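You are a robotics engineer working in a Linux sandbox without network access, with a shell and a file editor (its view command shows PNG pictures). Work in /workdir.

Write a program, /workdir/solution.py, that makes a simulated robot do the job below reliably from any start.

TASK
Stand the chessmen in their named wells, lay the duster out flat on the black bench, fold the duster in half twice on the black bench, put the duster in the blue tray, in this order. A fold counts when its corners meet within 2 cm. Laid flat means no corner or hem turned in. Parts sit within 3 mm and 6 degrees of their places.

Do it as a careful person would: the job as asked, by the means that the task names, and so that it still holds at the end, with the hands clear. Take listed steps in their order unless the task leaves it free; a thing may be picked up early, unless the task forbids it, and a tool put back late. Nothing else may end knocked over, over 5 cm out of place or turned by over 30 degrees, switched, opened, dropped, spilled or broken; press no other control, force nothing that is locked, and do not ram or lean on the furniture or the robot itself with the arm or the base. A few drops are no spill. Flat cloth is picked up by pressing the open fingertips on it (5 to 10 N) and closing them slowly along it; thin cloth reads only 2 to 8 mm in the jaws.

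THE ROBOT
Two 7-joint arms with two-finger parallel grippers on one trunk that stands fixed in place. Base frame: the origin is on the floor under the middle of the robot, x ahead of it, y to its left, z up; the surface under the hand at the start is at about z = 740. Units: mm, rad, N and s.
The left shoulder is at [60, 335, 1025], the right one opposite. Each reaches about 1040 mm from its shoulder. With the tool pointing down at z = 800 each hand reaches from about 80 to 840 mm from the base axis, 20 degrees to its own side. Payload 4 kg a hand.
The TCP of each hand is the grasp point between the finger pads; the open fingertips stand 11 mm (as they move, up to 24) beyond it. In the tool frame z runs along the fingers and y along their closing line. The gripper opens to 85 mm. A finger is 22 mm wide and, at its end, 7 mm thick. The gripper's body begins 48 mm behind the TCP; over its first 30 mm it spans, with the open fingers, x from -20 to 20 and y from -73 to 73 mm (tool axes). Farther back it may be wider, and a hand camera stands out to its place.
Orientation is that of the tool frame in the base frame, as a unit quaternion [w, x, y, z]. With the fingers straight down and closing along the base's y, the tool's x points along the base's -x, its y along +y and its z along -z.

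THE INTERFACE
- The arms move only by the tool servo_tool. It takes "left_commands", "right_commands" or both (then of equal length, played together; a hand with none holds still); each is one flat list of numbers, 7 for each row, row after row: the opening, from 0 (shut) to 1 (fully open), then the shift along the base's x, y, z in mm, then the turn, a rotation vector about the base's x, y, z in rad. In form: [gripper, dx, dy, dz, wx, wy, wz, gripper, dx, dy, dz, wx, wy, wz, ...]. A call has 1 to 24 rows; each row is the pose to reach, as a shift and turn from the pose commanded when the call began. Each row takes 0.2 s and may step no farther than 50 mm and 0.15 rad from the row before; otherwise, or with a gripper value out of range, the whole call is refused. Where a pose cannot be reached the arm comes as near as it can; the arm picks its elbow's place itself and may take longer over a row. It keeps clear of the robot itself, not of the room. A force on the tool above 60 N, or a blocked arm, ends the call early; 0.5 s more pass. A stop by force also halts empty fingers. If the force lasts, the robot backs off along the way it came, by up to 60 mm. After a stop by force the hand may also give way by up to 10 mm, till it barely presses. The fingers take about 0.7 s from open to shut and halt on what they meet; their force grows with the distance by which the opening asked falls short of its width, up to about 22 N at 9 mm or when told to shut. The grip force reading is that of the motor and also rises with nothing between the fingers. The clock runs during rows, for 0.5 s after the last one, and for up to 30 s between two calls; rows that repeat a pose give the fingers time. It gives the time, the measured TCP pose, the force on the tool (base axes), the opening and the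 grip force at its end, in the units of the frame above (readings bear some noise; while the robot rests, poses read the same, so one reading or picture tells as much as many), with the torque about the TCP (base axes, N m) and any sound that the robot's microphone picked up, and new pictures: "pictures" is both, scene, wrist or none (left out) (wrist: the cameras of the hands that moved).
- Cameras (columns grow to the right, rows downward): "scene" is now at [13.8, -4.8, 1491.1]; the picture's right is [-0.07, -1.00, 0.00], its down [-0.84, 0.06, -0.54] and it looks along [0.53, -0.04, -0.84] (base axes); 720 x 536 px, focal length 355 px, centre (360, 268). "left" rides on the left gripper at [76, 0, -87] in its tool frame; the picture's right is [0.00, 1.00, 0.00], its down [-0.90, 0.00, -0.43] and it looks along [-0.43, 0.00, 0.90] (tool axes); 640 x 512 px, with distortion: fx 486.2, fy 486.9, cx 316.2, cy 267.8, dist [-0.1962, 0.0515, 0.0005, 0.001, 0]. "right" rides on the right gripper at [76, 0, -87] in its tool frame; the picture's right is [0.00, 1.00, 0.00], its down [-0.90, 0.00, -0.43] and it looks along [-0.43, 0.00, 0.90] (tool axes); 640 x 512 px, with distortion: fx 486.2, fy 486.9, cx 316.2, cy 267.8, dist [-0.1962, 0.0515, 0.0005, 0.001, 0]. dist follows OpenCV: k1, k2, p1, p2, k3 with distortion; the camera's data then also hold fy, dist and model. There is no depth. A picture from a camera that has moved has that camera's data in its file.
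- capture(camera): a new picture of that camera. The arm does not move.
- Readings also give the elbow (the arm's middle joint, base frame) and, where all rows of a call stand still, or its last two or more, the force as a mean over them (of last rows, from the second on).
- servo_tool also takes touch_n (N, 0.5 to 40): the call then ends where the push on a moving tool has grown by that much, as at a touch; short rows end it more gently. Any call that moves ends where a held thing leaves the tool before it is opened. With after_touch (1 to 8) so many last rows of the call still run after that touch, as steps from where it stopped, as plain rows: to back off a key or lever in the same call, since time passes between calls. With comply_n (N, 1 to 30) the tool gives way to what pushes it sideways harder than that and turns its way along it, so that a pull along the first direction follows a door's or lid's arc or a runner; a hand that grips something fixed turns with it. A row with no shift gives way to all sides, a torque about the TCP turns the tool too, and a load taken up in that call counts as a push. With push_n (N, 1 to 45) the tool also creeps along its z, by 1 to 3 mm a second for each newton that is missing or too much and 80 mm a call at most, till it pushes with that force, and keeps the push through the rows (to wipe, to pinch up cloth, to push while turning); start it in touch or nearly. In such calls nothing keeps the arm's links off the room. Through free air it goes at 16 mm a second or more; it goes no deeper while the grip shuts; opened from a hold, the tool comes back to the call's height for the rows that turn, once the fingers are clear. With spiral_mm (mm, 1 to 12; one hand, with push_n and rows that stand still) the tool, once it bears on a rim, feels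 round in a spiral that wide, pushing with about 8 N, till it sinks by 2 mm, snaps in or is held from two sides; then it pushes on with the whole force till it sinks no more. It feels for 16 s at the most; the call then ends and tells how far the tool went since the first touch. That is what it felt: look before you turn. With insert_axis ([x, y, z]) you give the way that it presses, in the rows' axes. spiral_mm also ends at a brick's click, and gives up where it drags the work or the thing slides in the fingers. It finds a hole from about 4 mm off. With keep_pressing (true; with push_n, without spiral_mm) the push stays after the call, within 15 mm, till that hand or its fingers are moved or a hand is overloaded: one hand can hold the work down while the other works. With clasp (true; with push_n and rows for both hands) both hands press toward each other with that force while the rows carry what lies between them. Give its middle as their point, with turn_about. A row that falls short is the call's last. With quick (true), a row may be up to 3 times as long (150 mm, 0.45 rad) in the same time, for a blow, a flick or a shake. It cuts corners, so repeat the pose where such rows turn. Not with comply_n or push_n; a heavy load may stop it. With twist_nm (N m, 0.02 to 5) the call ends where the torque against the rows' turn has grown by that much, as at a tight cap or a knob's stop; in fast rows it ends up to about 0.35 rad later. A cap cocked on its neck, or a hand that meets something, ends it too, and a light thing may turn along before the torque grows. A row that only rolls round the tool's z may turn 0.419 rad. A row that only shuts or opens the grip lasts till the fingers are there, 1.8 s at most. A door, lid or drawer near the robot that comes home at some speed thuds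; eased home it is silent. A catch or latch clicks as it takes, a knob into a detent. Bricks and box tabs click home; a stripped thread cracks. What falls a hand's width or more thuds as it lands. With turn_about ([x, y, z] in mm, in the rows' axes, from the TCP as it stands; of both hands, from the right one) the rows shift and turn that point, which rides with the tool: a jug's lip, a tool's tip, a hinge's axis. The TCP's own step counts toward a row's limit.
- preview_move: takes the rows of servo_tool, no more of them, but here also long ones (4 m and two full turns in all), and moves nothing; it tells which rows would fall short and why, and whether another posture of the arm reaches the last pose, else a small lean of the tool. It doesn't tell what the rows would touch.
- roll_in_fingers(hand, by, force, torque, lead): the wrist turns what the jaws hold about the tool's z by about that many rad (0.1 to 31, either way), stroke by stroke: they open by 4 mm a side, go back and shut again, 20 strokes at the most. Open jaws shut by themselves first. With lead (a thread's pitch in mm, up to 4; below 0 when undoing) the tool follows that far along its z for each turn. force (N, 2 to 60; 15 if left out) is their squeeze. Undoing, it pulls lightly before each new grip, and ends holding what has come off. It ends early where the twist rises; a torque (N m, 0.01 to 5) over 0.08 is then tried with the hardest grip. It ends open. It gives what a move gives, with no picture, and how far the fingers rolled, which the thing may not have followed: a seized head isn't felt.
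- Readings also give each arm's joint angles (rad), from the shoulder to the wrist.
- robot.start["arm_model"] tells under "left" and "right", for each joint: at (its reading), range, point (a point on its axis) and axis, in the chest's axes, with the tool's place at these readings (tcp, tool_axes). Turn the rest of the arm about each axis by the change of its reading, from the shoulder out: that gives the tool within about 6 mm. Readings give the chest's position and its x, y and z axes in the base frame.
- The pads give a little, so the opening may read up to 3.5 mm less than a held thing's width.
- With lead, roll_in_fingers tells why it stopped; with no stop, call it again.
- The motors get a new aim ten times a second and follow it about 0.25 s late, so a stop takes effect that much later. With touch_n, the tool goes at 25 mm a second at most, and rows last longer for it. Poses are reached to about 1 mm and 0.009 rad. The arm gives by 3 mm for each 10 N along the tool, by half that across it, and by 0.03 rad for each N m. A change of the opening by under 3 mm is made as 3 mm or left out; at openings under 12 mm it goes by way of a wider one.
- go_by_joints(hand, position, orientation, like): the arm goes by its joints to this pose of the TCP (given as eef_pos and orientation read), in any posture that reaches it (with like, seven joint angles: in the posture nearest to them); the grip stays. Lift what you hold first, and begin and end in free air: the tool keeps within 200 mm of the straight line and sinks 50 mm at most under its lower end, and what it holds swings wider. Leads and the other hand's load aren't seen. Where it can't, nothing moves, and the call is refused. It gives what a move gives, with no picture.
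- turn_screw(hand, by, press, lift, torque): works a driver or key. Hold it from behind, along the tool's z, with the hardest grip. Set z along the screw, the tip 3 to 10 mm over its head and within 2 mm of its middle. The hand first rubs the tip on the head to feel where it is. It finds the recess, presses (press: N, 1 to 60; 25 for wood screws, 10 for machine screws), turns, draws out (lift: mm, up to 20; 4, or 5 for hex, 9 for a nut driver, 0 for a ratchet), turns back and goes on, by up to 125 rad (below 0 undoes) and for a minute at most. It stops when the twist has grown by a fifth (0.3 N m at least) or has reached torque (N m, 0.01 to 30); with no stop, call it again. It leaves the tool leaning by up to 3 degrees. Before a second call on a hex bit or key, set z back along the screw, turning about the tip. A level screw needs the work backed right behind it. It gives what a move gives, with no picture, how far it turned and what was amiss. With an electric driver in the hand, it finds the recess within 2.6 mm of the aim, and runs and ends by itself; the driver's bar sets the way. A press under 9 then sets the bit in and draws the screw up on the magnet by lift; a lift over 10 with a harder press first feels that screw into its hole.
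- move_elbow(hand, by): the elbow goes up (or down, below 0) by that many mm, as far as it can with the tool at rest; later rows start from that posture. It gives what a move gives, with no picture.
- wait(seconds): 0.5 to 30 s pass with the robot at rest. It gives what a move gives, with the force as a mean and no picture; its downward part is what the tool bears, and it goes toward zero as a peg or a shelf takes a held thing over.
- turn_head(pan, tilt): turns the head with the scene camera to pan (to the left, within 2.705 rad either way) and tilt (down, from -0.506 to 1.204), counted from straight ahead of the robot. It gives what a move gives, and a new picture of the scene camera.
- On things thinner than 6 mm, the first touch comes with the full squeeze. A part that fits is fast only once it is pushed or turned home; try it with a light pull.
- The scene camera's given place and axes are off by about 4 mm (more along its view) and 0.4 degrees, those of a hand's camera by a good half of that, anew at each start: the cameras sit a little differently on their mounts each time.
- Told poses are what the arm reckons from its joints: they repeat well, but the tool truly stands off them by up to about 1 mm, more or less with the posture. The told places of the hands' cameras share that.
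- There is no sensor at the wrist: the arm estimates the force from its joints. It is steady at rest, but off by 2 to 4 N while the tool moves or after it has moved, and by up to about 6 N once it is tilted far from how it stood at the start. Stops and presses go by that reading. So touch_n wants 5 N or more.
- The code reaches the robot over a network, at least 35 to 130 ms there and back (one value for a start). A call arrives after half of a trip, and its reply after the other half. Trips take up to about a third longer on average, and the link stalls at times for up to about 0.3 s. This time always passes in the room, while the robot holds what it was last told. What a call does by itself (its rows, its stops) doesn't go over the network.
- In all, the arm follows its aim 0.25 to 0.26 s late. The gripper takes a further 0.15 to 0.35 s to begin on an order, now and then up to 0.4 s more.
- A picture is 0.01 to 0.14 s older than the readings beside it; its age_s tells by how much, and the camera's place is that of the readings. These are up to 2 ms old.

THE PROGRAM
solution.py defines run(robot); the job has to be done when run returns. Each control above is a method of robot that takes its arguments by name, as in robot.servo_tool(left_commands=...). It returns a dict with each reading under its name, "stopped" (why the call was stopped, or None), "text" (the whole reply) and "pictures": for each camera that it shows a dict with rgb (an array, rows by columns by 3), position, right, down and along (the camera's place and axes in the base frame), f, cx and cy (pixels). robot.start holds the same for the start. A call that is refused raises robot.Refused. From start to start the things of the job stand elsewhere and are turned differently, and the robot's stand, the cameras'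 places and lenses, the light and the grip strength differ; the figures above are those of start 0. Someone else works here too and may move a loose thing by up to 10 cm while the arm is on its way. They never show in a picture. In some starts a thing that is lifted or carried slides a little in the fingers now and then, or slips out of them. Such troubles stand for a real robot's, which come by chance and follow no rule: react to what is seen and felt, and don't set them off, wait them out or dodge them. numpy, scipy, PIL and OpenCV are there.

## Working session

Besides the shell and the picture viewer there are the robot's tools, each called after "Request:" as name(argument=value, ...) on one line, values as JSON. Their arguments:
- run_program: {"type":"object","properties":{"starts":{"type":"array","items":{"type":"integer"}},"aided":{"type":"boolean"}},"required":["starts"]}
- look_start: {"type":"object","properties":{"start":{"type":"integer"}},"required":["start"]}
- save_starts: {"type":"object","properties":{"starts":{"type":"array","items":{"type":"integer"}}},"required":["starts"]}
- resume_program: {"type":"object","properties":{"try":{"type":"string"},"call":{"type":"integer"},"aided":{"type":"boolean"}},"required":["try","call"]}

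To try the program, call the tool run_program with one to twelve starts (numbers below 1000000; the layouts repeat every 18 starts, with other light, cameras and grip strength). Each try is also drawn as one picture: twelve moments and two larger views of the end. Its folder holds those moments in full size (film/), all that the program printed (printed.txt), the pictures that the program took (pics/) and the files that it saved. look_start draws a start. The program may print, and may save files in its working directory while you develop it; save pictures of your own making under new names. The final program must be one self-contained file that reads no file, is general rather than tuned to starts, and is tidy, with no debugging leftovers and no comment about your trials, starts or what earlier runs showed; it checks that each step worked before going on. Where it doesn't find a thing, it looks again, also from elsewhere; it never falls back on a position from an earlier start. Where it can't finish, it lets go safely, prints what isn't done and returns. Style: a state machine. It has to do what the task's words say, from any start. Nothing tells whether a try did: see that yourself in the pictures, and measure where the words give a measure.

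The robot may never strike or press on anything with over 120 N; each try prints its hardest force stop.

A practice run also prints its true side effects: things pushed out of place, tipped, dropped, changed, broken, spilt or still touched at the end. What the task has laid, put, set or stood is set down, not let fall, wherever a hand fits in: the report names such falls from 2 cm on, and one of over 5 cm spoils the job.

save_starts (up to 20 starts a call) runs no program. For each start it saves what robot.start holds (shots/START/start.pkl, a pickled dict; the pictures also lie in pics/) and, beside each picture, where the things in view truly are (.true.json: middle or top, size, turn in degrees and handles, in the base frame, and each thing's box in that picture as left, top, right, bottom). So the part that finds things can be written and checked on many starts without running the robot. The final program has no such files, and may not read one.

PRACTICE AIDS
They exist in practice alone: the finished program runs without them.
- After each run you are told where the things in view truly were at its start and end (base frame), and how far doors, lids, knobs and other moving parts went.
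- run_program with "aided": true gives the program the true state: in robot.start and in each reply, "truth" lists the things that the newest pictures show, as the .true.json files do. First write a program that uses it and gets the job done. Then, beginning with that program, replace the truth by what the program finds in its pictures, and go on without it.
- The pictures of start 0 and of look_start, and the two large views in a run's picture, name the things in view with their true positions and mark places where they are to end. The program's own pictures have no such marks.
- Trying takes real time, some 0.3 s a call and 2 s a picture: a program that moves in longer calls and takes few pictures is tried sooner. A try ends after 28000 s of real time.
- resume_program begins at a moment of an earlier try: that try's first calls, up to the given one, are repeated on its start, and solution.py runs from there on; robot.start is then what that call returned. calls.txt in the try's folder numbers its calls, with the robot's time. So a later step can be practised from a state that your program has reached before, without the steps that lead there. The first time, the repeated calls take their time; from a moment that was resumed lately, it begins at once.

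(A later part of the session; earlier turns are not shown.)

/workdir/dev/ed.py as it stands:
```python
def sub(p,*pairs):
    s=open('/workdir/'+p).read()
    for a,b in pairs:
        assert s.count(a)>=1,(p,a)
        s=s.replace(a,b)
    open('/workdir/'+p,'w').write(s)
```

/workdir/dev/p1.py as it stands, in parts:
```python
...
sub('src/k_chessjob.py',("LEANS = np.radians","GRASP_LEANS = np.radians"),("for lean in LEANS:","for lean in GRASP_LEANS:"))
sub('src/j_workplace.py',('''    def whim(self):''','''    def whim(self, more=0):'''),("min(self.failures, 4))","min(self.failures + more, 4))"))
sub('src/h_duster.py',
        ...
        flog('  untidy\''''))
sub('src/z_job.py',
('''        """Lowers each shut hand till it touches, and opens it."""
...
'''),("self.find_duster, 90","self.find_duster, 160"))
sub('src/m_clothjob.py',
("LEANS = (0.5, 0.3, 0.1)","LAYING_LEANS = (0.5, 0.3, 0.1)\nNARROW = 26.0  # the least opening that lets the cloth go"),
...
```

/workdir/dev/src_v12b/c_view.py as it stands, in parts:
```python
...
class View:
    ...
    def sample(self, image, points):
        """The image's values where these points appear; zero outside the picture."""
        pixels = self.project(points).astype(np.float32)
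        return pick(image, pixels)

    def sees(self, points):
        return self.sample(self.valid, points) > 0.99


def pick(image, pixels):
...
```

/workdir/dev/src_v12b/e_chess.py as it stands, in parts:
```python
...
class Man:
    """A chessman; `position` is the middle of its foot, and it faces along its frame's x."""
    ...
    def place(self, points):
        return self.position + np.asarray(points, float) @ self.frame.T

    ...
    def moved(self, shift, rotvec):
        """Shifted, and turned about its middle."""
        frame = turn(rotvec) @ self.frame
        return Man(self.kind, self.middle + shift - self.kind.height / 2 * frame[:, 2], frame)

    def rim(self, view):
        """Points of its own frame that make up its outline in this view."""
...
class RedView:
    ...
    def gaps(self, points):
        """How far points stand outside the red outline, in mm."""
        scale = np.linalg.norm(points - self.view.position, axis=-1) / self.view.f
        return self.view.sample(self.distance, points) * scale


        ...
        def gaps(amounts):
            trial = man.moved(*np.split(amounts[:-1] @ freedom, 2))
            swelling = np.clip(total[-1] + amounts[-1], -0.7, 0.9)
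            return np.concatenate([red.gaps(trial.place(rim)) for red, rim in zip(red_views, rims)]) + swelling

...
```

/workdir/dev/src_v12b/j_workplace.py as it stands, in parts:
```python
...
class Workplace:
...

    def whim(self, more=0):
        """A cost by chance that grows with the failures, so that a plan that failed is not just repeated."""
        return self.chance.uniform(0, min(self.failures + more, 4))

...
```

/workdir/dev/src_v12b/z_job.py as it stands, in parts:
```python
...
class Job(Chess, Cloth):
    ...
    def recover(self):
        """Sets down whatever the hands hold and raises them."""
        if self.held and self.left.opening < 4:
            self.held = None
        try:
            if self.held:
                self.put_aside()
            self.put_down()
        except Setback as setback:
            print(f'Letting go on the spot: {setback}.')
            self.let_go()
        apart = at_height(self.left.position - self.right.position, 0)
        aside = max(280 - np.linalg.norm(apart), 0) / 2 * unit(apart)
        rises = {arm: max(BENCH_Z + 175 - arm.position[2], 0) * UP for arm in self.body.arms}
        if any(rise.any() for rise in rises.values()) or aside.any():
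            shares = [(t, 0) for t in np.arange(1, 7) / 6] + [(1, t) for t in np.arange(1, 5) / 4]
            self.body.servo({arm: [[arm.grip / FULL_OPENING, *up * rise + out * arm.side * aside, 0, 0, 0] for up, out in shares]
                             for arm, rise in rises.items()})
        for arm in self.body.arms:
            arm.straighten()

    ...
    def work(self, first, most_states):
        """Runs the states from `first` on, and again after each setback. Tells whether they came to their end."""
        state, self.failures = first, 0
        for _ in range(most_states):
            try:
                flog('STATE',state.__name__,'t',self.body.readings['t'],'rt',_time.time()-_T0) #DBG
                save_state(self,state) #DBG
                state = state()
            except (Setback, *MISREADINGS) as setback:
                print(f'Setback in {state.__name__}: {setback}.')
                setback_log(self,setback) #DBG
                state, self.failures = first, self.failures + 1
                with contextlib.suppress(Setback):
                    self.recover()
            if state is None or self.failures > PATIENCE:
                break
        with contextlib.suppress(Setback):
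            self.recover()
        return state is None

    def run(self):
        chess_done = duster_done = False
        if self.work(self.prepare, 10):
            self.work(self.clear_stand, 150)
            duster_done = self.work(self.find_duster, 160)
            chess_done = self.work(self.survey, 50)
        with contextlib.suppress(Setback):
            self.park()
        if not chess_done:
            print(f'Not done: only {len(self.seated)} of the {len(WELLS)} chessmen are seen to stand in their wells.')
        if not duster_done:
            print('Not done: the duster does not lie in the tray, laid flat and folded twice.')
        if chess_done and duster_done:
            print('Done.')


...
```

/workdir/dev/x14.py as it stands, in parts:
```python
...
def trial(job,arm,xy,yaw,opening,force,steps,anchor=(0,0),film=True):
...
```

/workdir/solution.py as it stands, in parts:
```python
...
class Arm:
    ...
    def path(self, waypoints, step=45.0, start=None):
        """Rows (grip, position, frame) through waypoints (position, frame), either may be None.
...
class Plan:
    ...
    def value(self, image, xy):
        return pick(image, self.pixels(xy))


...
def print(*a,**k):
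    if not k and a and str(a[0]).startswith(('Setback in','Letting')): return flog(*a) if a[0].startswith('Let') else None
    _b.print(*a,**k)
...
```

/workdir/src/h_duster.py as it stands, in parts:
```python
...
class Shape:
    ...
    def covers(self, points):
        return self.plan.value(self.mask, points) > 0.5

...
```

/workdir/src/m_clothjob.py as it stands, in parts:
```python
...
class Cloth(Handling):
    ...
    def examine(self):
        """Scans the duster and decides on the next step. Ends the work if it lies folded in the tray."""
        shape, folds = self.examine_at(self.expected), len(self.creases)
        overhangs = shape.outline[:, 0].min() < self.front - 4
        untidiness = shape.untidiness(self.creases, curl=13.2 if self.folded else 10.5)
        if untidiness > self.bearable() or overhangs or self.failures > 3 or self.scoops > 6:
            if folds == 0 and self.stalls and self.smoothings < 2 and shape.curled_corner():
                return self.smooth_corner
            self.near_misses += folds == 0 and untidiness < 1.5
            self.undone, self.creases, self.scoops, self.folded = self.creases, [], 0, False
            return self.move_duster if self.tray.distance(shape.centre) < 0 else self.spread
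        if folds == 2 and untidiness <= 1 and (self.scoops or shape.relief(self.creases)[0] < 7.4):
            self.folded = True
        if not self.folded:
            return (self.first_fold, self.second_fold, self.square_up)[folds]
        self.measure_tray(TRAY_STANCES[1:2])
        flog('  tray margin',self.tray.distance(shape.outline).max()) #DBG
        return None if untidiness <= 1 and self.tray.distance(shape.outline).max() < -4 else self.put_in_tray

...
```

```bash
cd /workdir && cat src/k_chessjob.py
```

```text
# ---------------------------------------------------------------- standing the chessmen

PAD_HALF_LENGTH = 19.0
GRASP_LEANS = np.radians([0, 10, -10, 20, -20, 30, -30])
FALLEN_GRASPS = [*itertools.product((0, np.pi), np.radians([0, 20, -20, 35, -35, 42, -42, -48, -55])),
                 *itertools.product((np.pi / 2, -np.pi / 2), np.radians([0, 15, -15]))]
FOOT, ABOVE_WELL = (-1.0, 20.0), (7.5, 100.0)


def standing_grasp(man, offset, lean):
    """The hand's pose, and the width in it, for holding a standing chessman by its head.

    `offset` is the hand's turn from the chessman's facing.
    """
    frame = tool_frame(man.facing + offset, lean)
    pad_middle = man.place([0, 0, man.kind.grip_height])
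    return pad_middle - (fingertip_reach(man.kind.width) - PAD_HALF_LENGTH) * frame[:, 2], frame, man.kind.width


def can_right(man, frame, margin=0.0):
    """Whether a hand in this frame stays off the bench when it stands the chessman up."""
    along, _, toward_foot = -man.frame[:, 2] @ frame
    return toward_foot > (0.55 if along > 0 else 0.38) + margin


def fallen_grasp(man, offset, lean):
    """The hand's pose, and the width in it, for holding a fallen chessman.

    `offset` is the hand's turn from the way to the foot. The pads' lowest corner goes just past the
    chessman's axis: under its head if the hand can stand it up, else at its waist.
    """
    frame, kind = tool_frame(bearing(-man.frame[:, 2]) + offset, lean), man.kind
    corner = man.place([0, 0, kind.grip_height - 8 if can_right(man, frame, 0.12) else kind.height / 2])
    offsets = man.place(kind.points) - corner
    across = offsets[np.abs(offsets @ np.cross(UP, frame[:, 1])) < 17] @ frame[:, 1]
    corner += (across.max() + across.min()) / 2 * frame[:, 1]
    corner[2] = max(corner[2] - 11, STAND_TOP + 3 if corner[2] > STAND_TOP + 2 else BENCH_Z + 1.5)
    return corner - 11 * np.sign(lean) * frame[:, 0] - fingertip_reach(np.ptp(across)) * frame[:, 2], frame, np.ptp(across)


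def grasp_pose(man, offset, lean):
    return (standing_grasp if man.upright else fallen_grasp)(man, offset, lean)


class Chess(Workplace):
    """States that stand the chessmen in their wells. The left hand does this work."""

    def __init__(self, robot):
        super().__init__(robot)
        self.man = self.grasp = None    # the chessman to take next, and how
        self.well = self.facing = None  # where it goes, and how it is turned there
        self.held = None                # the chessman in the fingers, in the tool frame

    def survey(self):
        return self.look_closer(self.survey_bench())

    def look_closer(self, stand_seen):
        if not stand_seen and not self.labels:
            raise Setback('the stand is not to be seen')
        return self.inspect if self.labels else self.calibrate

    def find_stand(self, view, hidden):
        """Fits the stand to a hand camera's view, where it was or else nearby; tells whether it could."""
        seen = PlateView(Stand, view, hidden)
        stand = seen.fit(self.stand, (4, 2, 1.5))
        if stand.support < 0.75:
            guess, _ = search_stand(view, ~seen.clear, self.stand.centre - 130, self.stand.centre + 130)
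            stand = max(stand, seen.locate(guess), key=lambda plate: plate.support)
        flog('  stand',stand.pose[:2],np.degrees(stand.yaw),stand.support) #DBG
        if stand.support > 0.6:
            self.stand = stand
        return stand.support > 0.6

    def calibrate(self):
        """Measures the stand and the hand camera's mounting from all round, and reads the labels."""
        arm, stand, views = self.left, self.stand, []
        arm.set_grip(FULL_OPENING)
        base = bearing(stand.centre - arm.shoulder[:2]) + 0.1 * self.whim()
        for roll, distance in ((0.8, 270), (2.35, 240), (3.9, 270), (5.45, 240)):
            yaws = base + roll + np.array([0, 0.3, -0.3, 0.6, -0.6])
            poses = self.look_poses(arm, stand.place((0, 0)), distance, 0.36, yaws)
            if not poses:
                continue
            self.travel(arm, *poses[0][1:])
            view = self.body.look('left')
            seen = PlateView(Stand, view, fingers_in(view, arm))
            guess, _ = search_stand(view, ~seen.clear, stand.centre - 120, stand.centre + 120)
            found = seen.locate(guess, free_height=3)
            flog('calib view',found.pose[:2],np.degrees(found.yaw),found.support) #DBG
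            if found.support > 0.6:
                if np.linalg.norm(found.centre - stand.centre) > 14:
                    views = []
                self.stand = stand = found
                views.append(seen)
        if len(views) < 3:
            raise Setback('the stand could not be measured')
        error, stand, gap = calibrate_camera(views, stand)
        labels, match = read_labels(views, stand)
        flog('calib',np.round(error[:3],2).tolist(),np.degrees(error[3:]).round(2).tolist(),stand.pose[:2],np.degrees(stand.yaw),'gap',gap,labels,match) #DBG
        if gap > 0.8 or match < 0.15:
            raise Setback('the stand could not be read')
        self.body.mount_errors['left'], self.stand, self.labels = error, stand, labels
        return self.identify

    def inspect(self):
        """Looks down on the stand to see which wells have their chessmen. Ends the work if all have."""
        sight = self.look_down(self.left, self.stand.place((0, 0)), 330)
        if not sight or not self.find_stand(*sight):
            raise Setback('the stand could not be measured')
        red = RedView(*sight)
        self.seated = {well for well in range(len(WELLS)) if self.stands_in(well, red)}
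        self.loose = [man for man in self.loose if self.well_under(man) not in self.seated]
        self.note_red(*sight)
        return self.identify if len(self.seated) < len(WELLS) else None

    def well_under(self, man):
        """The well that a chessman stands in, if it is one with its name."""
        gaps = np.linalg.norm((self.stand.place(WELLS, WELL_FLOOR) - man.position) / [2.5, 2.5, 4], axis=1)
        well = int(gaps.argmin())
        return well if gaps[well] < 1 and man.frame[2, 2] > 0.995 and self.labels[well] == man.kind.name else None

    def stands_in(self, well, red):
        man = self.seated_man(well)
        seen = min((fit_man(man.moved(0, angle * UP), [red], SLIDING, heights=ABOVE_WELL)
                    for angle in (0, np.pi)[:1 + man.kind.flat]), key=lambda fit: fit.misfit)
        flog('  in well',well,seen.position-man.position,seen.misfit,'t',self.body.readings['t'],'rt',_time.time()-_T0) #DBG
        return seen.misfit < 0.55 and self.well_under(seen) == well

    def red_view(self, but=None):
        """What the hand sees of red things; with a chessman as `but`, the others count as hiding it."""
        view = self.body.look('left')
        hidden = fingers_in(view, self.left) | yellow_mask(view)
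        return RedView(view, hidden | self.known_red(view, 1, but) if but else hidden)

    def identify(self):
        """Looks at the red things from the side, to tell which chessmen they are and how they stand."""
        known, tried = len(self.men), []
        while untried := [spot for spot in self.spots if all(spot is not other for other in tried)]:
            tried.append(min(untried, key=lambda spot: np.linalg.norm(spot - self.left.position[:2])))
            self.look_round(tried[-1])
        if len(self.men) >= len(WELLS):
            self.spots = []
        elif len(self.men) > known:
            return self.survey
        elif self.failures < 3:
            raise Setback('not all the chessmen are found')
        return self.choose

    def look_round(self, spot):
        """Looks at a red thing from one side after another, till it is recognised."""
        arm, views, yaws = self.left, [], []
        arm.grip = FULL_OPENING
        others = np.reshape([man.middle[:2] for man in self.men] + [s for s in self.spots if s is not spot], (-1, 2))

        def cost(pose):
            offsets = (others - spot) @ turn_z(pose[0])[:2, :2]
            crowding = np.sum((np.abs(offsets[:, 0]) < 115) * np.maximum(42 - np.abs(offsets[:, 1]), 0))
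            repeating = sum(60 * max(1.3 - abs(wrap(pose[0] - yaw)), 0) for yaw in yaws)
            return crowding + repeating + 3 * self.effort(arm, *pose[1:]) + 5 * self.whim()

        poses = self.look_poses(arm, at_height(spot, BENCH_Z + 30), 260, 0.8, np.arange(24) * np.pi / 12)
        while poses and len(views) < 5 and any(other is spot for other in self.spots):
            yaw, position, frame = min(poses, key=cost)
            self.travel(arm, position, frame)
            yaws.append(yaw)
            views.append(self.red_view())
            self.recognise_standing(views[-1])
            if len(views) > 2 and any(other is spot for other in self.spots):
                self.recognise_together(views, spot)

    def add_man(self, man):
        self.loose = [other for other in self.loose if np.linalg.norm(other.middle - man.middle) > 20]
        self.spots = [spot for spot in self.spots if np.linalg.norm(spot - man.middle[:2]) > 35]
        if (well := self.well_under(man)) is None:
            self.loose.append(man)
        else:
            self.seated.add(well)

    def recognise_standing(self, red):
        """Adds the chessmen that this view shows standing free."""
        view, known = red.view, self.known_red(red.view, 3)
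        for pixels in blobs(red.mask, 300):
            rows = pixels[:, 1], pixels[:, 0]
            offset = view.on_plane(pixels.mean(0), BENCH_Z + 25) - view.position
            if (known[rows].mean() > 0.3 or red.clear[rows].mean() < 0.97 or np.linalg.norm(offset) > 380
                    or np.hypot(*offset[:2]) < -0.7 * offset[2]):
                continue
            places = view.on_plane(pixels, BENCH_Z + 4)[:, :2]
            ranges = np.linalg.norm(places - view.position[:2], axis=1)
            man = beyond_doubt(standing_men([red], at_height(places[ranges < ranges.min() + 26].mean(0), BENCH_Z)))
            if man and grow(silhouette(view, man.parts), 3)[rows].mean() > 0.97:
                self.add_man(man)

    def recognise_together(self, views, spot):
        """Adds the chessmen near a spot that several views show, in whatever pose; drops an empty spot."""
        views = [RedView(red.view, ~grow(red.clear, 3) | self.known_red(red.view, 1)) for red in views]
        lumps = [lump for lump in red_lumps(views, spot)
                 if all(np.linalg.norm(lump[0] - man.middle) > 20 for man in self.men)]
        flog('  lumps',spot,[(np.round(a).tolist(),np.round(b,2).tolist()) for a,b in lumps]) #DBG
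        for middle, axis in lumps:
            floor = STAND_TOP if self.stand.distance(middle) < 0 else BENCH_Z
            man = (middle[2] > floor + 17 and beyond_doubt(standing_men(views, at_height(middle, floor)))
                   or beyond_doubt(fallen_men(views, middle, axis)))
            if man:
                self.add_man(man)
        if not lumps:
            self.spots = [other for other in self.spots if other is not spot]

    def free_wells(self, man):
        return [well for well, name in enumerate(self.labels) if name == man.kind.name and well not in self.seated]

    def choose(self):
        """Picks the next chessman, its well and the way to hold it: fallen ones first, then as the leaflet shows."""
        if len(self.seated) == len(WELLS):
            return self.inspect
        fallen = [man for man in self.loose if not man.upright]
        groups = [[(*self.plan_righting(man), None, man, None) for man in fallen], self.ways_to_make_room(fallen)]
        groups += [((*self.plan_transfer(man, well), man, well) for man in men for well in self.free_wells(man))
                   for men in ([man for man in self.loose if man.upright and man.kind is kind] for kind in KINDS.values())]
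        for options in groups:
            cost, *plan = min(options, key=lambda option: option[0], default=(np.inf,))
            if cost < np.inf:
                self.grasp, self.facing, self.man, self.well = plan
                flog('choose',self.man.kind.name,self.man.position,np.round(self.man.frame[:,2],2).tolist(),'well',self.well,np.degrees(np.array(self.grasp)),self.facing and np.degrees(self.facing),cost,'t',self.body.readings['t']) #DBG
                return self.take
        raise Setback('no chessman that is still wanted can be taken')

    def ways_to_make_room(self, fallen):
        """Plans for putting aside a chessman that keeps the hand from a fallen one."""
        for man, other in itertools.product(self.men, fallen):
            distance = np.linalg.norm((man.middle - other.middle)[:2])
            if man.upright and distance < 75 and self.plan_righting(other, alone=True)[0] < np.inf:
                costs = self.standing_costs(man, 0, 14, self.obstacles(but=man))
                offset = min(costs, key=costs.get)
                yield costs[offset] + distance, (offset, 0), None, man, None

    def pose_cost(self, position, frame, width, play, points):
        """Low for a hand pose with room around it and in easy reach, also from above."""
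        wrist = np.concatenate(hand_corners(position, frame, WRIST_BOXES))
        if (width + play > FULL_OPENING or wrist[:, 2].min() < BENCH_Z + 10
                or not all(self.left.can_reach(position + rise * UP, frame) for rise in (0, 110))):
            return np.inf
        gap, roll = hand_clearance(position, frame, width + play, points), self.left.posture(position, frame)[2]
        return np.inf if gap < 2.5 else 40 / min(gap, 16) + 2 * max(abs(roll - np.pi) - 2.2, 0) + self.whim() / 2

    def standing_costs(self, man, lean, play, points):
        """The cost of each turn of the hand in which it can hold a standing chessman."""
        offsets = np.arange(0, 2 * np.pi, np.pi if man.kind.flat else np.pi / 12)
        return {offset: self.pose_cost(*standing_grasp(man, offset, lean), play, points) for offset in offsets}

    def plan_righting(self, man, alone=False):
        """The cost of the best grasp of a fallen chessman, or of one that lay `alone` there, and that grasp."""
        points, options = np.zeros((0, 3)) if alone else self.obstacles(but=man), []
        for offset, lean in FALLEN_GRASPS:
            position, frame, width = fallen_grasp(man, offset, lean)
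            detour = 0 if can_right(man, frame, 0.12) else 20 + width / 4
            options.append((self.pose_cost(position, frame, width, 14, points) + detour + abs(lean), (offset, lean)))
        return min(options)

    def plan_transfer(self, man, well):
        """The cost of the best grasp, that grasp, and the facing in the well (None if it must be put aside first)."""
        kind, points, best = man.kind, self.obstacles(but=man), (np.inf, None, None)
        for lean in GRASP_LEANS:
            if best[0] < 5 + 12 * abs(lean):
                break
            takes = self.standing_costs(man, lean, 14, points)
            puts = self.standing_costs(self.seated_man(well), lean, 9, points)
            for (a, take), (b, put) in itertools.product(takes.items(), puts.items()):
                cost = take + put + 12 * abs(lean) + 0.3 * abs(wrap(man.facing + a - self.stand.yaw - b))
                if cost < best[0] and (not kind.facets or abs(wrap(a - b, 2 * np.pi / kind.facets)) < 0.01):
                    best = (cost, (a, lean), b - a)
            if min(takes.values()) + min(puts.values()) + 60 < best[0]:
                best = (min(takes.values()) + min(puts.values()) + 60, (min(takes, key=takes.get), lean), None)
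        return best

    def take(self):
        """Closes in on the chessman with a look at each stage, grips it and lifts it."""
        arm, man, kind = self.left, self.man, self.man.kind
        near = kind.height - kind.grip_height + PAD_HALF_LENGTH + 12 if man.upright else 40
        position, frame, width = grasp_pose(man, *self.grasp)
        arm.grip = FULL_OPENING
        self.travel(arm, position + 110 * UP, frame)
        if self.check_place(man, not man.seen_from_above) > 0.25:
            return self.choose
        position, frame, _ = grasp_pose(man, *self.grasp)
        arm.move((position + near * UP, frame), grip=width + 14)
        self.check_place(man)
        position, frame, _ = grasp_pose(man, *self.grasp)
        arm.move((position + near * UP, frame))
        if arm.shift(-near * UP, step=8, touch_n=9):
            raise Setback('the hand met something on the way down')
        arm.set_grip(width + 3)
        arm.set_grip(0)
        flog('  gripped',arm.opening,width) #DBG
        self.forget(man)
        if not (-4.5 if man.upright else -11) < arm.opening - width < 3.5:
            arm.set_grip(width + 14)
            raise Setback(f'the {kind.name.lower()} is not in the fingers')
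        if kind.flat and man.upright:
            man.frame = turn_z(swing_and_yaw(arm.frame)[1] - self.grasp[0])
        self.hold(man.moved(((arm.position - position) @ frame[:, 1]) * frame[:, 1], 0 * UP))
        if man.upright:
            self.check_hold(lifted=False)
        arm.shift(30 * UP, step=15)
        return self.put_aside if self.facing is None else self.carry

    def forget(self, man):
        self.loose = [other for other in self.loose if other is not man]
        self.seated.discard(self.well_under(man))

    def check_place(self, man, find_facing=False):
        """Corrects a chessman's pose by a view from above, or finds that it is gone. Tells by how much it is turned."""
        red = self.red_view(but=man)
        heights = ABOVE_WELL if man.upright and abs(man.position[2] - WELL_FLOOR) < 4 else (-1, 100)
        if man.upright and find_facing:
            seen = min((fit_standing(man.moved(0, angle * UP), [red], heights) for angle in (0, np.pi)[:1 + man.kind.flat]),
                       key=lambda fit: fit.misfit)
        else:
            seen = fit_man(man, [red], SLIDING if man.upright else SPINNING, heights=heights)
        flog('  hover',seen.position,np.degrees(seen.facing),seen.misfit) #DBG
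        if seen.misfit > 0.8 or np.linalg.norm(seen.middle - man.middle) > (5 if man.seen_from_above else 12):
            self.forget(man)
            self.spots.append(man.middle[:2])
            raise Setback(f'the {man.kind.name.lower()} is not where it was')
        turned_by = np.linalg.norm(rotvec_of(seen.frame @ man.frame.T))
        man.position, man.frame, man.seen_from_above = seen.position, seen.frame, True
        return turned_by

    def hold(self, man):
        arm = self.left
        self.held = Man(man.kind, (man.position - arm.position) @ arm.frame, arm.frame.T @ man.frame)

    def in_hand(self):
        arm, held = self.left, self.held
        return Man(held.kind, arm.position + arm.frame @ held.position, arm.frame @ held.frame)

    def check_hold(self, lifted=True):
        """Measures by its foot how the chessman sits in the fingers now, and returns that view."""
        arm, man = self.left, self.in_hand()
        red = self.red_view(but=man)
        ahead, across, down = ((*way, 0, 0, 0) for way in (*arm.frame.T[:2], -UP))
        seen, sunk = (fit_man(man, [red], [way, across], 4, 0.05, FOOT) for way in (ahead, down))
        hold_log(self,man,seen,sunk) #DBG
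        if lifted and man.position[2] - sunk.position[2] > 2.5 and sunk.misfit < seen.misfit + 0.1:
            seen = sunk
        if arm.opening < 4 or 0.6 < seen.misfit < np.inf or np.linalg.norm(seen.position - man.position) > 9:
            raise Setback(f'the {man.kind.name.lower()} has slipped')
        self.hold(seen)
        return red.view

    def holding_pose(self, foot, frame):
        """The hand's pose that brings the held chessman to this pose."""
        hand = frame @ self.held.frame.T
        return foot - hand @ self.held.position, hand

    def over_well(self, height):
        return self.holding_pose(self.stand.place(WELLS[self.well], height), turn_z(self.stand.yaw + self.facing))

    def carry(self):
        """Brings the chessman over its well, and makes sure by sight that the well is there."""
        for height in (45, 110, 45, 110, 45):
            before = self.stand.place(WELLS[self.well])
            self.travel(self.left, *self.over_well(STAND_TOP + height), self.held.envelope, step=35)
            view = self.check_hold()
            found = self.find_stand(view, fingers_in(view, self.left))
            if found and np.linalg.norm(self.stand.place(WELLS[self.well]) - before) < 5:
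                return self.seat
        raise Setback('the stand is not where it was')

    def seat(self):
        """Lines the chessman up just over its well, lowers it till it touches, and lets go if it is in."""
        arm, kind = self.left, self.held.kind
        for attempt in range(3):
            if self.pose_cost(*self.over_well(WELL_FLOOR), kind.width, 9, self.obstacles()) == np.inf:
                raise Setback(f'the {kind.name.lower()} sits badly in the fingers')
            for _ in range(3):
                position, frame = self.over_well(STAND_TOP + 5)
                arm.move((position, frame), step=20)
                self.check_hold()
                if np.linalg.norm(self.over_well(STAND_TOP + 5)[0] - position) < 2:
                    break
            miss = self.stand.place(WELLS[self.well]) - self.in_hand().position
            arm.shift(at_height(miss[:2] + (0, 1.5, -1.5)[attempt] * unit(arm.frame[:2, 0]), 0))
            arm.shift((WELL_FLOOR - 4 - self.in_hand().position[2]) * UP, step=3, touch_n=7)
            flog('  down',miss,self.in_hand().position-self.stand.place(WELLS[self.well],WELL_FLOOR),arm.opening,self.body.readings['stopped']) #DBG
            if arm.opening < 4:
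                raise Setback(f'the {kind.name.lower()} slipped from the fingers')
            if self.in_hand().position[2] < WELL_FLOOR + 4:
                return self.release
            arm.shift(45 * UP, step=15)
            view = self.check_hold()
            self.find_stand(view, fingers_in(view, arm))
        raise Setback(f'the {kind.name.lower()} does not go into its well')

    def open_and_rise(self):
        arm, kind = self.left, self.held.kind
        arm.set_grip(arm.opening + 9)
        self.held = None
        arm.shift((kind.height - kind.grip_height + 70) * UP, step=20)

    def release(self):
        """Lets go of the chessman and looks whether it stands in its well."""
        man = self.seated_man(self.well)
        self.open_and_rise()
        if not self.stands_in(self.well, self.red_view(but=man)):
            raise Setback(f'the {man.kind.name.lower()} is not seen to stand in its well')
        self.seated.add(self.well)
        self.failures = 0
        return self.choose

    def free_poses(self):
        """Poses in which the hand can set the held chessman on the bench: upright if possible, else as it is."""
        man, points = self.in_hand(), self.obstacles()
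        places = Plan((self.front + 60, -150), (680, 560), 30.0).points.reshape(-1, 2)
        room = np.array([np.linalg.norm(points[:, :2] - place, axis=1).min() for place in places])
        order = np.argsort(np.linalg.norm(places - man.middle[:2], axis=1) + 6 * np.maximum(90 - room, 0))
        frame = man.frame
        if can_right(man, self.left.frame):
            frame = turn(unit(np.cross(frame[:, 2], UP)) * np.arccos(np.clip(frame[2, 2], -1, 1))) @ frame
        for place, angle in itertools.product(places[order[room[order] > 58]][:90], np.radians([0, 45, -45, 90, -90, 180])):
            goal = Man(man.kind, np.zeros(3), turn_z(angle) @ frame)
            goal.position = at_height(place - goal.middle[:2], BENCH_Z - np.concatenate(goal.parts)[:, 2].min())
            pose = self.holding_pose(goal.position, goal.frame)
            if self.pose_cost(*pose, self.left.opening, 14, points) < 6 and lowest_point(*pose, self.left.opening) > BENCH_Z - 2:
                yield goal

    def helps(self, man):
        """Whether a chessman in this pose could next be stood in its well, or at least be righted."""
        if man.upright:
            return any(self.plan_transfer(man, well)[0] < 25 for well in self.free_wells(man))
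        return self.plan_righting(man)[0] < 8

    def put_aside(self):
        """Sets the held chessman on a free place, from where it is easier to take."""
        arm, goals = self.left, list(itertools.islice(self.free_poses(), 120))
        if not goals:
            raise Setback(f'there is no place for the {self.held.kind.name.lower()}')
        goal = next(filter(self.helps, goals[:20 if goals[0].upright else 120]), goals[0])
        flog('  aside',goal.position,goal.frame[:,2],np.degrees(goal.facing)) #DBG
        self.travel(arm, *self.holding_pose(goal.position + 25 * UP, goal.frame), self.held.envelope, step=35)
        arm.shift(-33 * UP, step=4, touch_n=7)
        if arm.opening < 4:
            raise Setback(f'the {goal.kind.name.lower()} has slipped')
        self.open_and_rise()
        self.loose.append(goal)
        return self.choose
```

```bash
cd /workdir && python3 - <<'EOF'
import sys; sys.path.insert(0,'dev')
from ed import sub
sub('src/c_view.py',('''
    def sees(self, points):
        return self.sample(self.valid, points) > 0.99
''',''))
sub('src/j_workplace.py',('''    def whim(self, more=0):''','''    def report(self, news):
        print(f'{self.body.readings["t"]:5.0f} s  {news}')

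    def whim(self, more=0):'''))
sub('src/m_clothjob.py',
('''            self.near_misses += folds == 0 and untidiness < 1.5
''','''            if folds:
                self.report('The folds do not hold; the duster is laid out again.')
            self.near_misses += folds == 0 and untidiness < 1.5
'''),
('''        if not self.folded:
            return (self.first_fold''','''        self.report(f'The duster lies {("flat", "folded once", "folded twice")[folds]}.')
        if not self.folded:
            return (self.first_fold'''))
sub('src/z_job.py',
("print(f'Letting go on the spot: {setback}.')","self.report(f'Letting go on the spot: {setback}.')"),
("print(f'Setback in {state.__name__}: {setback}.')","self.report(f'Setback in {state.__name__}: {setback}.')"),
("self.work(self.find_duster, 160)","self.work(self.find_duster, 140)"),
("print(f'Not done: only","self.report(f'Not done: only"),
("print('Not done: the duster","self.report('Not done: the duster"),
("print('Done.')","self.report('Done.')"))
EOF
cat > dev/final.sh <<'EOF'
#!/bin/bash
# final.sh : the sources without their debugging lines
cd /workdir
cat src/*.py | grep -v '#DBG' > solution.py
python3 -m py_compile solution.py && python3 dev/lint.py
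EOF
chmod +x dev/final.sh; dev/build.sh; dev/final.sh; cat dev/lint.py | head -30; wc solution.py; awk 'length>130' solution.py | wc -l; awk '{print length}' solution.py | sort -n | tail -1; grep -nE "flog|SNAP|_time|open\(|truth|DBG|start [0-9]|trial|earlier run" solution.py; grep -n "#" solution.py | grep -v "# ----" | cut -c1-150
```

```text
undefined []
attrs ['Refused', 'discard', 'fun']
unused ['covers']
import ast,sys,builtins,re
src=open(sys.argv[1] if len(sys.argv)>1 else 'solution.py').read(); T=ast.parse(src)
defs=set(dir(builtins))
for n in ast.walk(T):
    if isinstance(n,(ast.FunctionDef,ast.ClassDef)): defs.add(n.name)
    elif isinstance(n,ast.arg): defs.add(n.arg)
    elif isinstance(n,ast.Name) and isinstance(n.ctx,ast.Store): defs.add(n.id)
    elif isinstance(n,ast.alias): defs.add((n.asname or n.name).split('.')[0])
    elif isinstance(n,ast.ExceptHandler) and n.name: defs.add(n.name)
    elif isinstance(n,ast.Attribute) and isinstance(n.ctx,ast.Store): defs.add(n.attr)
used={n.id for n in ast.walk(T) if isinstance(n,ast.Name) and isinstance(n.ctx,ast.Load)}
attrs={n.attr for n in ast.walk(T) if isinstance(n,ast.Attribute) and isinstance(n.ctx,ast.Load)}
import numpy as np,cv2,scipy.ndimage as nd,itertools,contextlib
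from scipy.spatial.transform import Rotation
known=set().union(*map(dir,(np,np.ndarray,np.linalg,cv2,nd,itertools,contextlib,Rotation,dict,list,str,np.random,np.random.Generator)))
print('undefined',sorted(used-defs)); print('attrs',sorted(attrs-defs-known))
top=[n.name for n in ast.walk(T) if isinstance(n,(ast.FunctionDef,ast.ClassDef))]+[t.id for n in T.body if isinstance(n,ast.Assign) for t in n.targets if isinstance(t,ast.Name)]
print('unused',[n for n in top if n not in used and n not in attrs and not n.startswith('__')])
  2848  17129 145549 solution.py
0
130
596:            trial = man.moved(*np.split(amounts[:-1] @ freedom, 2))
598:            return np.concatenate([red.gaps(trial.place(rim)) for red, rim in zip(red_views, rims)]) + swelling
622:        trial = Man(man.kind, man.position, man.frame @ turn_z(angle))
623:        rim = trial.rim(red.view)
624:        rim = trial.place(rim[rim[:, 2] > man.kind.ornament])
480:        self.facets = facets      # in how many ways it looks the same; 0 if it is round
481:        self.ornament = ornament  # the height above which a turned piece shows its facing
482:        self.flat = facets == 1   # the jaws take it by its flat sides
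1002:FLAT_SIDE = 293.0  # as its outline measures when it lies flat
1191:        if folds == 2:  # the end of the first crease may stand up; a curled corner or a tuck underneath may not
1258:        self.labels = None   # the name of each well
1259:        self.seated = set()  # the wells that have their chessmen
1260:        self.loose = []      # the other chessmen
1261:        self.spots = []      # red things that are not recognised yet
1262:        self.heap = None     # points on the duster, while it is only in the way
1263:        self.failures = 0    # setbacks since the job last got on
1469:        self.man = self.grasp = None    # the chessman to take next, and how
1470:        self.well = self.facing = None  # where it goes, and how it is turned there
1471:        self.held = None                # the chessman in the fingers, in the tool frame
1864:NARROW = 26.0  # the least opening that lets the cloth go
1865:HANG = 123.0  # how far the folded duster hangs from the fingertips
1878:        self.body = body          # the way from the fingers into the cloth
1881:        self.turn = 0.0           # how far the hand turns before it lets go
1882:        self.step = step          # how much higher the inner finger stands, where the outer one is on the bench
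1930:        self.cramped = False  # whether the hands have no room to move on as they let go
2333:        self.last_area = 0.0  # how much of the bench the duster covered before it was last spread
2334:        self.released = []    # where the hands let go of it then
2335:        self.idle = 0         # how often in a row it has stayed crumpled, and hardly wider than before
2336:        self.stalls = 0       # how often in a row it has lain nearly flat, but not quite
2337:        self.near_misses = 0  # how often in all no more than a trifle was amiss with it then
2338:        self.smoothings = 0   # how often a corner has been smoothed since it was last spread
2339:        self.creases = []     # for each fold made so far, the side of the duster that its crease is on
2340:        self.undone = []      # the same for folds that were just given up
2341:        self.scoops = 0       # how often the folded duster has been scooped up and laid down again
2342:        self.folded = False   # whether it has been seen to lie squared up on the bench
2343:        self.expected = None  # where the duster should be
2426:            cost *= -0.5  # a corner that hanging does not mend is pressed flat by being held
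2748:PATIENCE = 7  # setbacks in a row after which a part of the job is given up
```

```bash
cd /workdir && grep -n "covers" src/*.py; grep -n "trial" src/*.py; cat dev/final.sh; grep -n "140" src/z_job.py
```

```text
src/e_chess.py:122:    """A view with the outline of everything red in it; `hidden` marks what covers the scene."""
src/h_duster.py:122:    def covers(self, points):
src/e_chess.py:154:            trial = man.moved(*np.split(amounts[:-1] @ freedom, 2))
src/e_chess.py:156:            return np.concatenate([red.gaps(trial.place(rim)) for red, rim in zip(red_views, rims)]) + swelling
src/e_chess.py:180:        trial = Man(man.kind, man.position, man.frame @ turn_z(angle))
src/e_chess.py:181:        rim = trial.rim(red.view)
src/e_chess.py:182:        rim = trial.place(rim[rim[:, 2] > man.kind.ornament])
#!/bin/bash
# final.sh : the sources without their debugging lines
cd /workdir
cat src/*.py | grep -v '#DBG' > solution.py
python3 -m py_compile solution.py && python3 dev/lint.py
96:            duster_done = self.work(self.find_duster, 140)
```

```bash
cd /workdir && sed -n 112,128p src/h_duster.py; sed -n 148,186p src/e_chess.py; cat src/z_job.py
```

```text
        points = ndimage.gaussian_filter1d(self.plan.places(max(contours, key=len)[:, 0]), 1.0, 0, mode='wrap')
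        if cv2.contourArea(points.astype(np.float32), True) < 0:
            points = points[::-1]
        loop = np.concatenate([points, points[:1]])
        marks = np.append(0, np.cumsum(np.linalg.norm(np.diff(loop, axis=0), axis=1)))
        return np.stack([np.interp(np.arange(0, marks[-1] - 0.5), marks, c) for c in loop.T], 1)

    def stretch(self, first, last):
        return self.outline[np.arange(first, last) % len(self.outline)]

    def covers(self, points):
        return self.plan.value(self.mask, points) > 0.5

    def height_at(self, points):
        return self.plan.value(self.height, points)

    @property
        whole = sum(map(len, rims))
        rims = [rim[red.shows(man.place(rim))] for red, rim in zip(red_views, rims)]
        if sum(map(len, rims)) < max(0.25 * whole, 20):
            return Man(man.kind, man.position, man.frame)

        def gaps(amounts):
            trial = man.moved(*np.split(amounts[:-1] @ freedom, 2))
            swelling = np.clip(total[-1] + amounts[-1], -0.7, 0.9)
            return np.concatenate([red.gaps(trial.place(rim)) for red, rim in zip(red_views, rims)]) + swelling

        amounts, steps = np.zeros(len(total)), 0.25 * np.eye(len(total))
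        for _ in range(6):
            now = gaps(amounts)
            slopes = np.stack([gaps(amounts + step) - gaps(amounts - step) for step in steps], 1) / 0.5
            weighted = slopes.T / (1 + (now / softness) ** 2)
            amounts -= np.linalg.solve(weighted @ slopes + hold + steps, weighted @ now + hold @ (total + amounts))
        misfit = np.minimum(np.abs(gaps(amounts)), 3.0).mean()
        total += amounts
        man = man.moved(*np.split(amounts[:-1] @ freedom, 2))
        man.misfit, man.swelling = misfit, np.clip(total[-1], -0.7, 0.9)
    return man


TUMBLING = np.diag([1, 1, 1, 0.03, 0.03, 0.03])
SLIDING = TUMBLING[:2]
SPINNING = np.array([*SLIDING, (0, 0, 0, 0, 0, 0.07)])


def best_facing(sightings, angles):
    """The turn about its own axis that best explains a chessman's ornament in sightings (man, red view)."""
    costs = np.zeros(len(angles))
    for (k, angle), (man, red) in itertools.product(enumerate(angles), sightings):
        trial = Man(man.kind, man.position, man.frame @ turn_z(angle))
        rim = trial.rim(red.view)
        rim = trial.place(rim[rim[:, 2] > man.kind.ornament])
        gaps = red.gaps(rim)[red.shows(rim)] + man.swelling
        costs[k] += np.minimum(gaps ** 2, 2).sum() / max(len(gaps), 10)
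    return angles[(costs + 0.01 * np.abs(angles)).argmin()]



# ---------------------------------------------------------------- the whole job

PATIENCE = 7  # setbacks in a row after which a part of the job is given up
MISREADINGS = (ValueError, IndexError, np.linalg.LinAlgError, cv2.error)


class Job(Chess, Cloth):
    """The state machine. A state is a method that returns the next state, or None at the end of its part."""

    def __init__(self, robot):
        super().__init__(robot)
        self.clearings = 0

    def prepare(self):
        """Finds the bench's edge and the things on it, and measures the tray."""
        self.park()
        self.front = find_front_edge(self.body.aim_head((480, -100, BENCH_Z)))
        self.survey_bench()
        self.calibrate_on_tray()

    def clear_stand(self):
        """Takes the duster out of the way if it lies against the stand or keeps a chessman from being taken."""
        found = self.survey_bench()
        if self.heap is None or self.failures > 1:
            self.heap = None
            shape = self.examine_at(middle_of(self.spot_duster()))
            near = [np.linalg.norm(shape.outline - place, axis=1).min() < 60 for place in self.loose_places()]
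            hinders = self.failures > 3 and (any(near) or len(self.men) < len(WELLS))
            flog('clear?',found and self.stand.distance(shape.outline).min(),near) #DBG
            if self.clearings < 3 and (not found or self.stand.distance(shape.outline).min() < 12 or hinders):
                self.move_duster()
                self.clearings += 1
                return self.clear_stand
            self.heap = shape.surface
            self.park(self.right)
        return self.look_closer(found)

    def recover(self):
        """Sets down whatever the hands hold and raises them."""
        if self.held and self.left.opening < 4:
            self.held = None
        try:
            if self.held:
                self.put_aside()
            self.put_down()
        except Setback as setback:
            self.report(f'Letting go on the spot: {setback}.')
            self.let_go()
        apart = at_height(self.left.position - self.right.position, 0)
        aside = max(280 - np.linalg.norm(apart), 0) / 2 * unit(apart)
        rises = {arm: max(BENCH_Z + 175 - arm.position[2], 0) * UP for arm in self.body.arms}
        if any(rise.any() for rise in rises.values()) or aside.any():
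            shares = [(t, 0) for t in np.arange(1, 7) / 6] + [(1, t) for t in np.arange(1, 5) / 4]
            self.body.servo({arm: [[arm.grip / FULL_OPENING, *up * rise + out * arm.side * aside, 0, 0, 0] for up, out in shares]
                             for arm, rise in rises.items()})
        for arm in self.body.arms:
            arm.straighten()

    def let_go(self):
        """Lowers the hands that hold something till they touch, and opens them."""
        holding = self.holding()
        if holding:
            drop = min(arm.fingertips[2] for arm in holding) - BENCH_Z - 5
            rows = [[0, 0, 0, -depth, 0, 0, 0] for depth in np.linspace(0, drop, 24)]
            self.body.servo({arm: rows for arm in holding}, touch_n=7)
        for arm in holding:
            arm.set_grip(arm.opening + 20)
        self.held = None

    def work(self, first, most_states):
        """Runs the states from `first` on, and again after each setback. Tells whether they came to their end."""
        state, self.failures = first, 0
        for _ in range(most_states):
            try:
                flog('STATE',state.__name__,'t',self.body.readings['t'],'rt',_time.time()-_T0) #DBG
                save_state(self,state) #DBG
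                state = state()
            except (Setback, *MISREADINGS) as setback:
                self.report(f'Setback in {state.__name__}: {setback}.')
                setback_log(self,setback) #DBG
                state, self.failures = first, self.failures + 1
                with contextlib.suppress(Setback):
                    self.recover()
            if state is None or self.failures > PATIENCE:
                break
        with contextlib.suppress(Setback):
            self.recover()
        return state is None

    def run(self):
        chess_done = duster_done = False
        if self.work(self.prepare, 10):
            self.work(self.clear_stand, 150)
            duster_done = self.work(self.find_duster, 140)
            chess_done = self.work(self.survey, 50)
        with contextlib.suppress(Setback):
            self.park()
        if not chess_done:
            self.report(f'Not done: only {len(self.seated)} of the {len(WELLS)} chessmen are seen to stand in their wells.')
        if not duster_done:
            self.report('Not done: the duster does not lie in the tray, laid flat and folded twice.')
        if chess_done and duster_done:
            self.report('Done.')


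def run(robot):
    Job(robot).run()
```

```bash
cd /workdir && cp -r src dev/src_v13 && python3 - <<'E'
import sys; sys.path.insert(0,'dev')
from ed import sub
sub('src/h_duster.py',("""    def covers(self, points):
        return self.plan.value(self.mask, points) > 0.5

""",""))
import re
s=open('src/e_chess.py').read()
s=s.replace("trial = man.moved","moved = man.moved").replace("red.gaps(trial.place(rim))","red.gaps(moved.place(rim))")
s=s.replace("trial = Man(","turned = Man(").replace("trial.rim(","turned.rim(").replace("trial.place(","turned.place(")
open('src/e_chess.py','w').write(s)
sub('src/z_job.py',("self.work(self.find_duster, 140)","self.work(self.find_duster, 120)"))
E
grep -n "trial" src/*.py; dev/final.sh; wc -l solution.py; grep -nE "open\(|pickle|truth|DBG|flog|save_" solution.py
```

```text
undefined []
attrs ['Refused', 'discard', 'fun']
unused []
2845 solution.py
```

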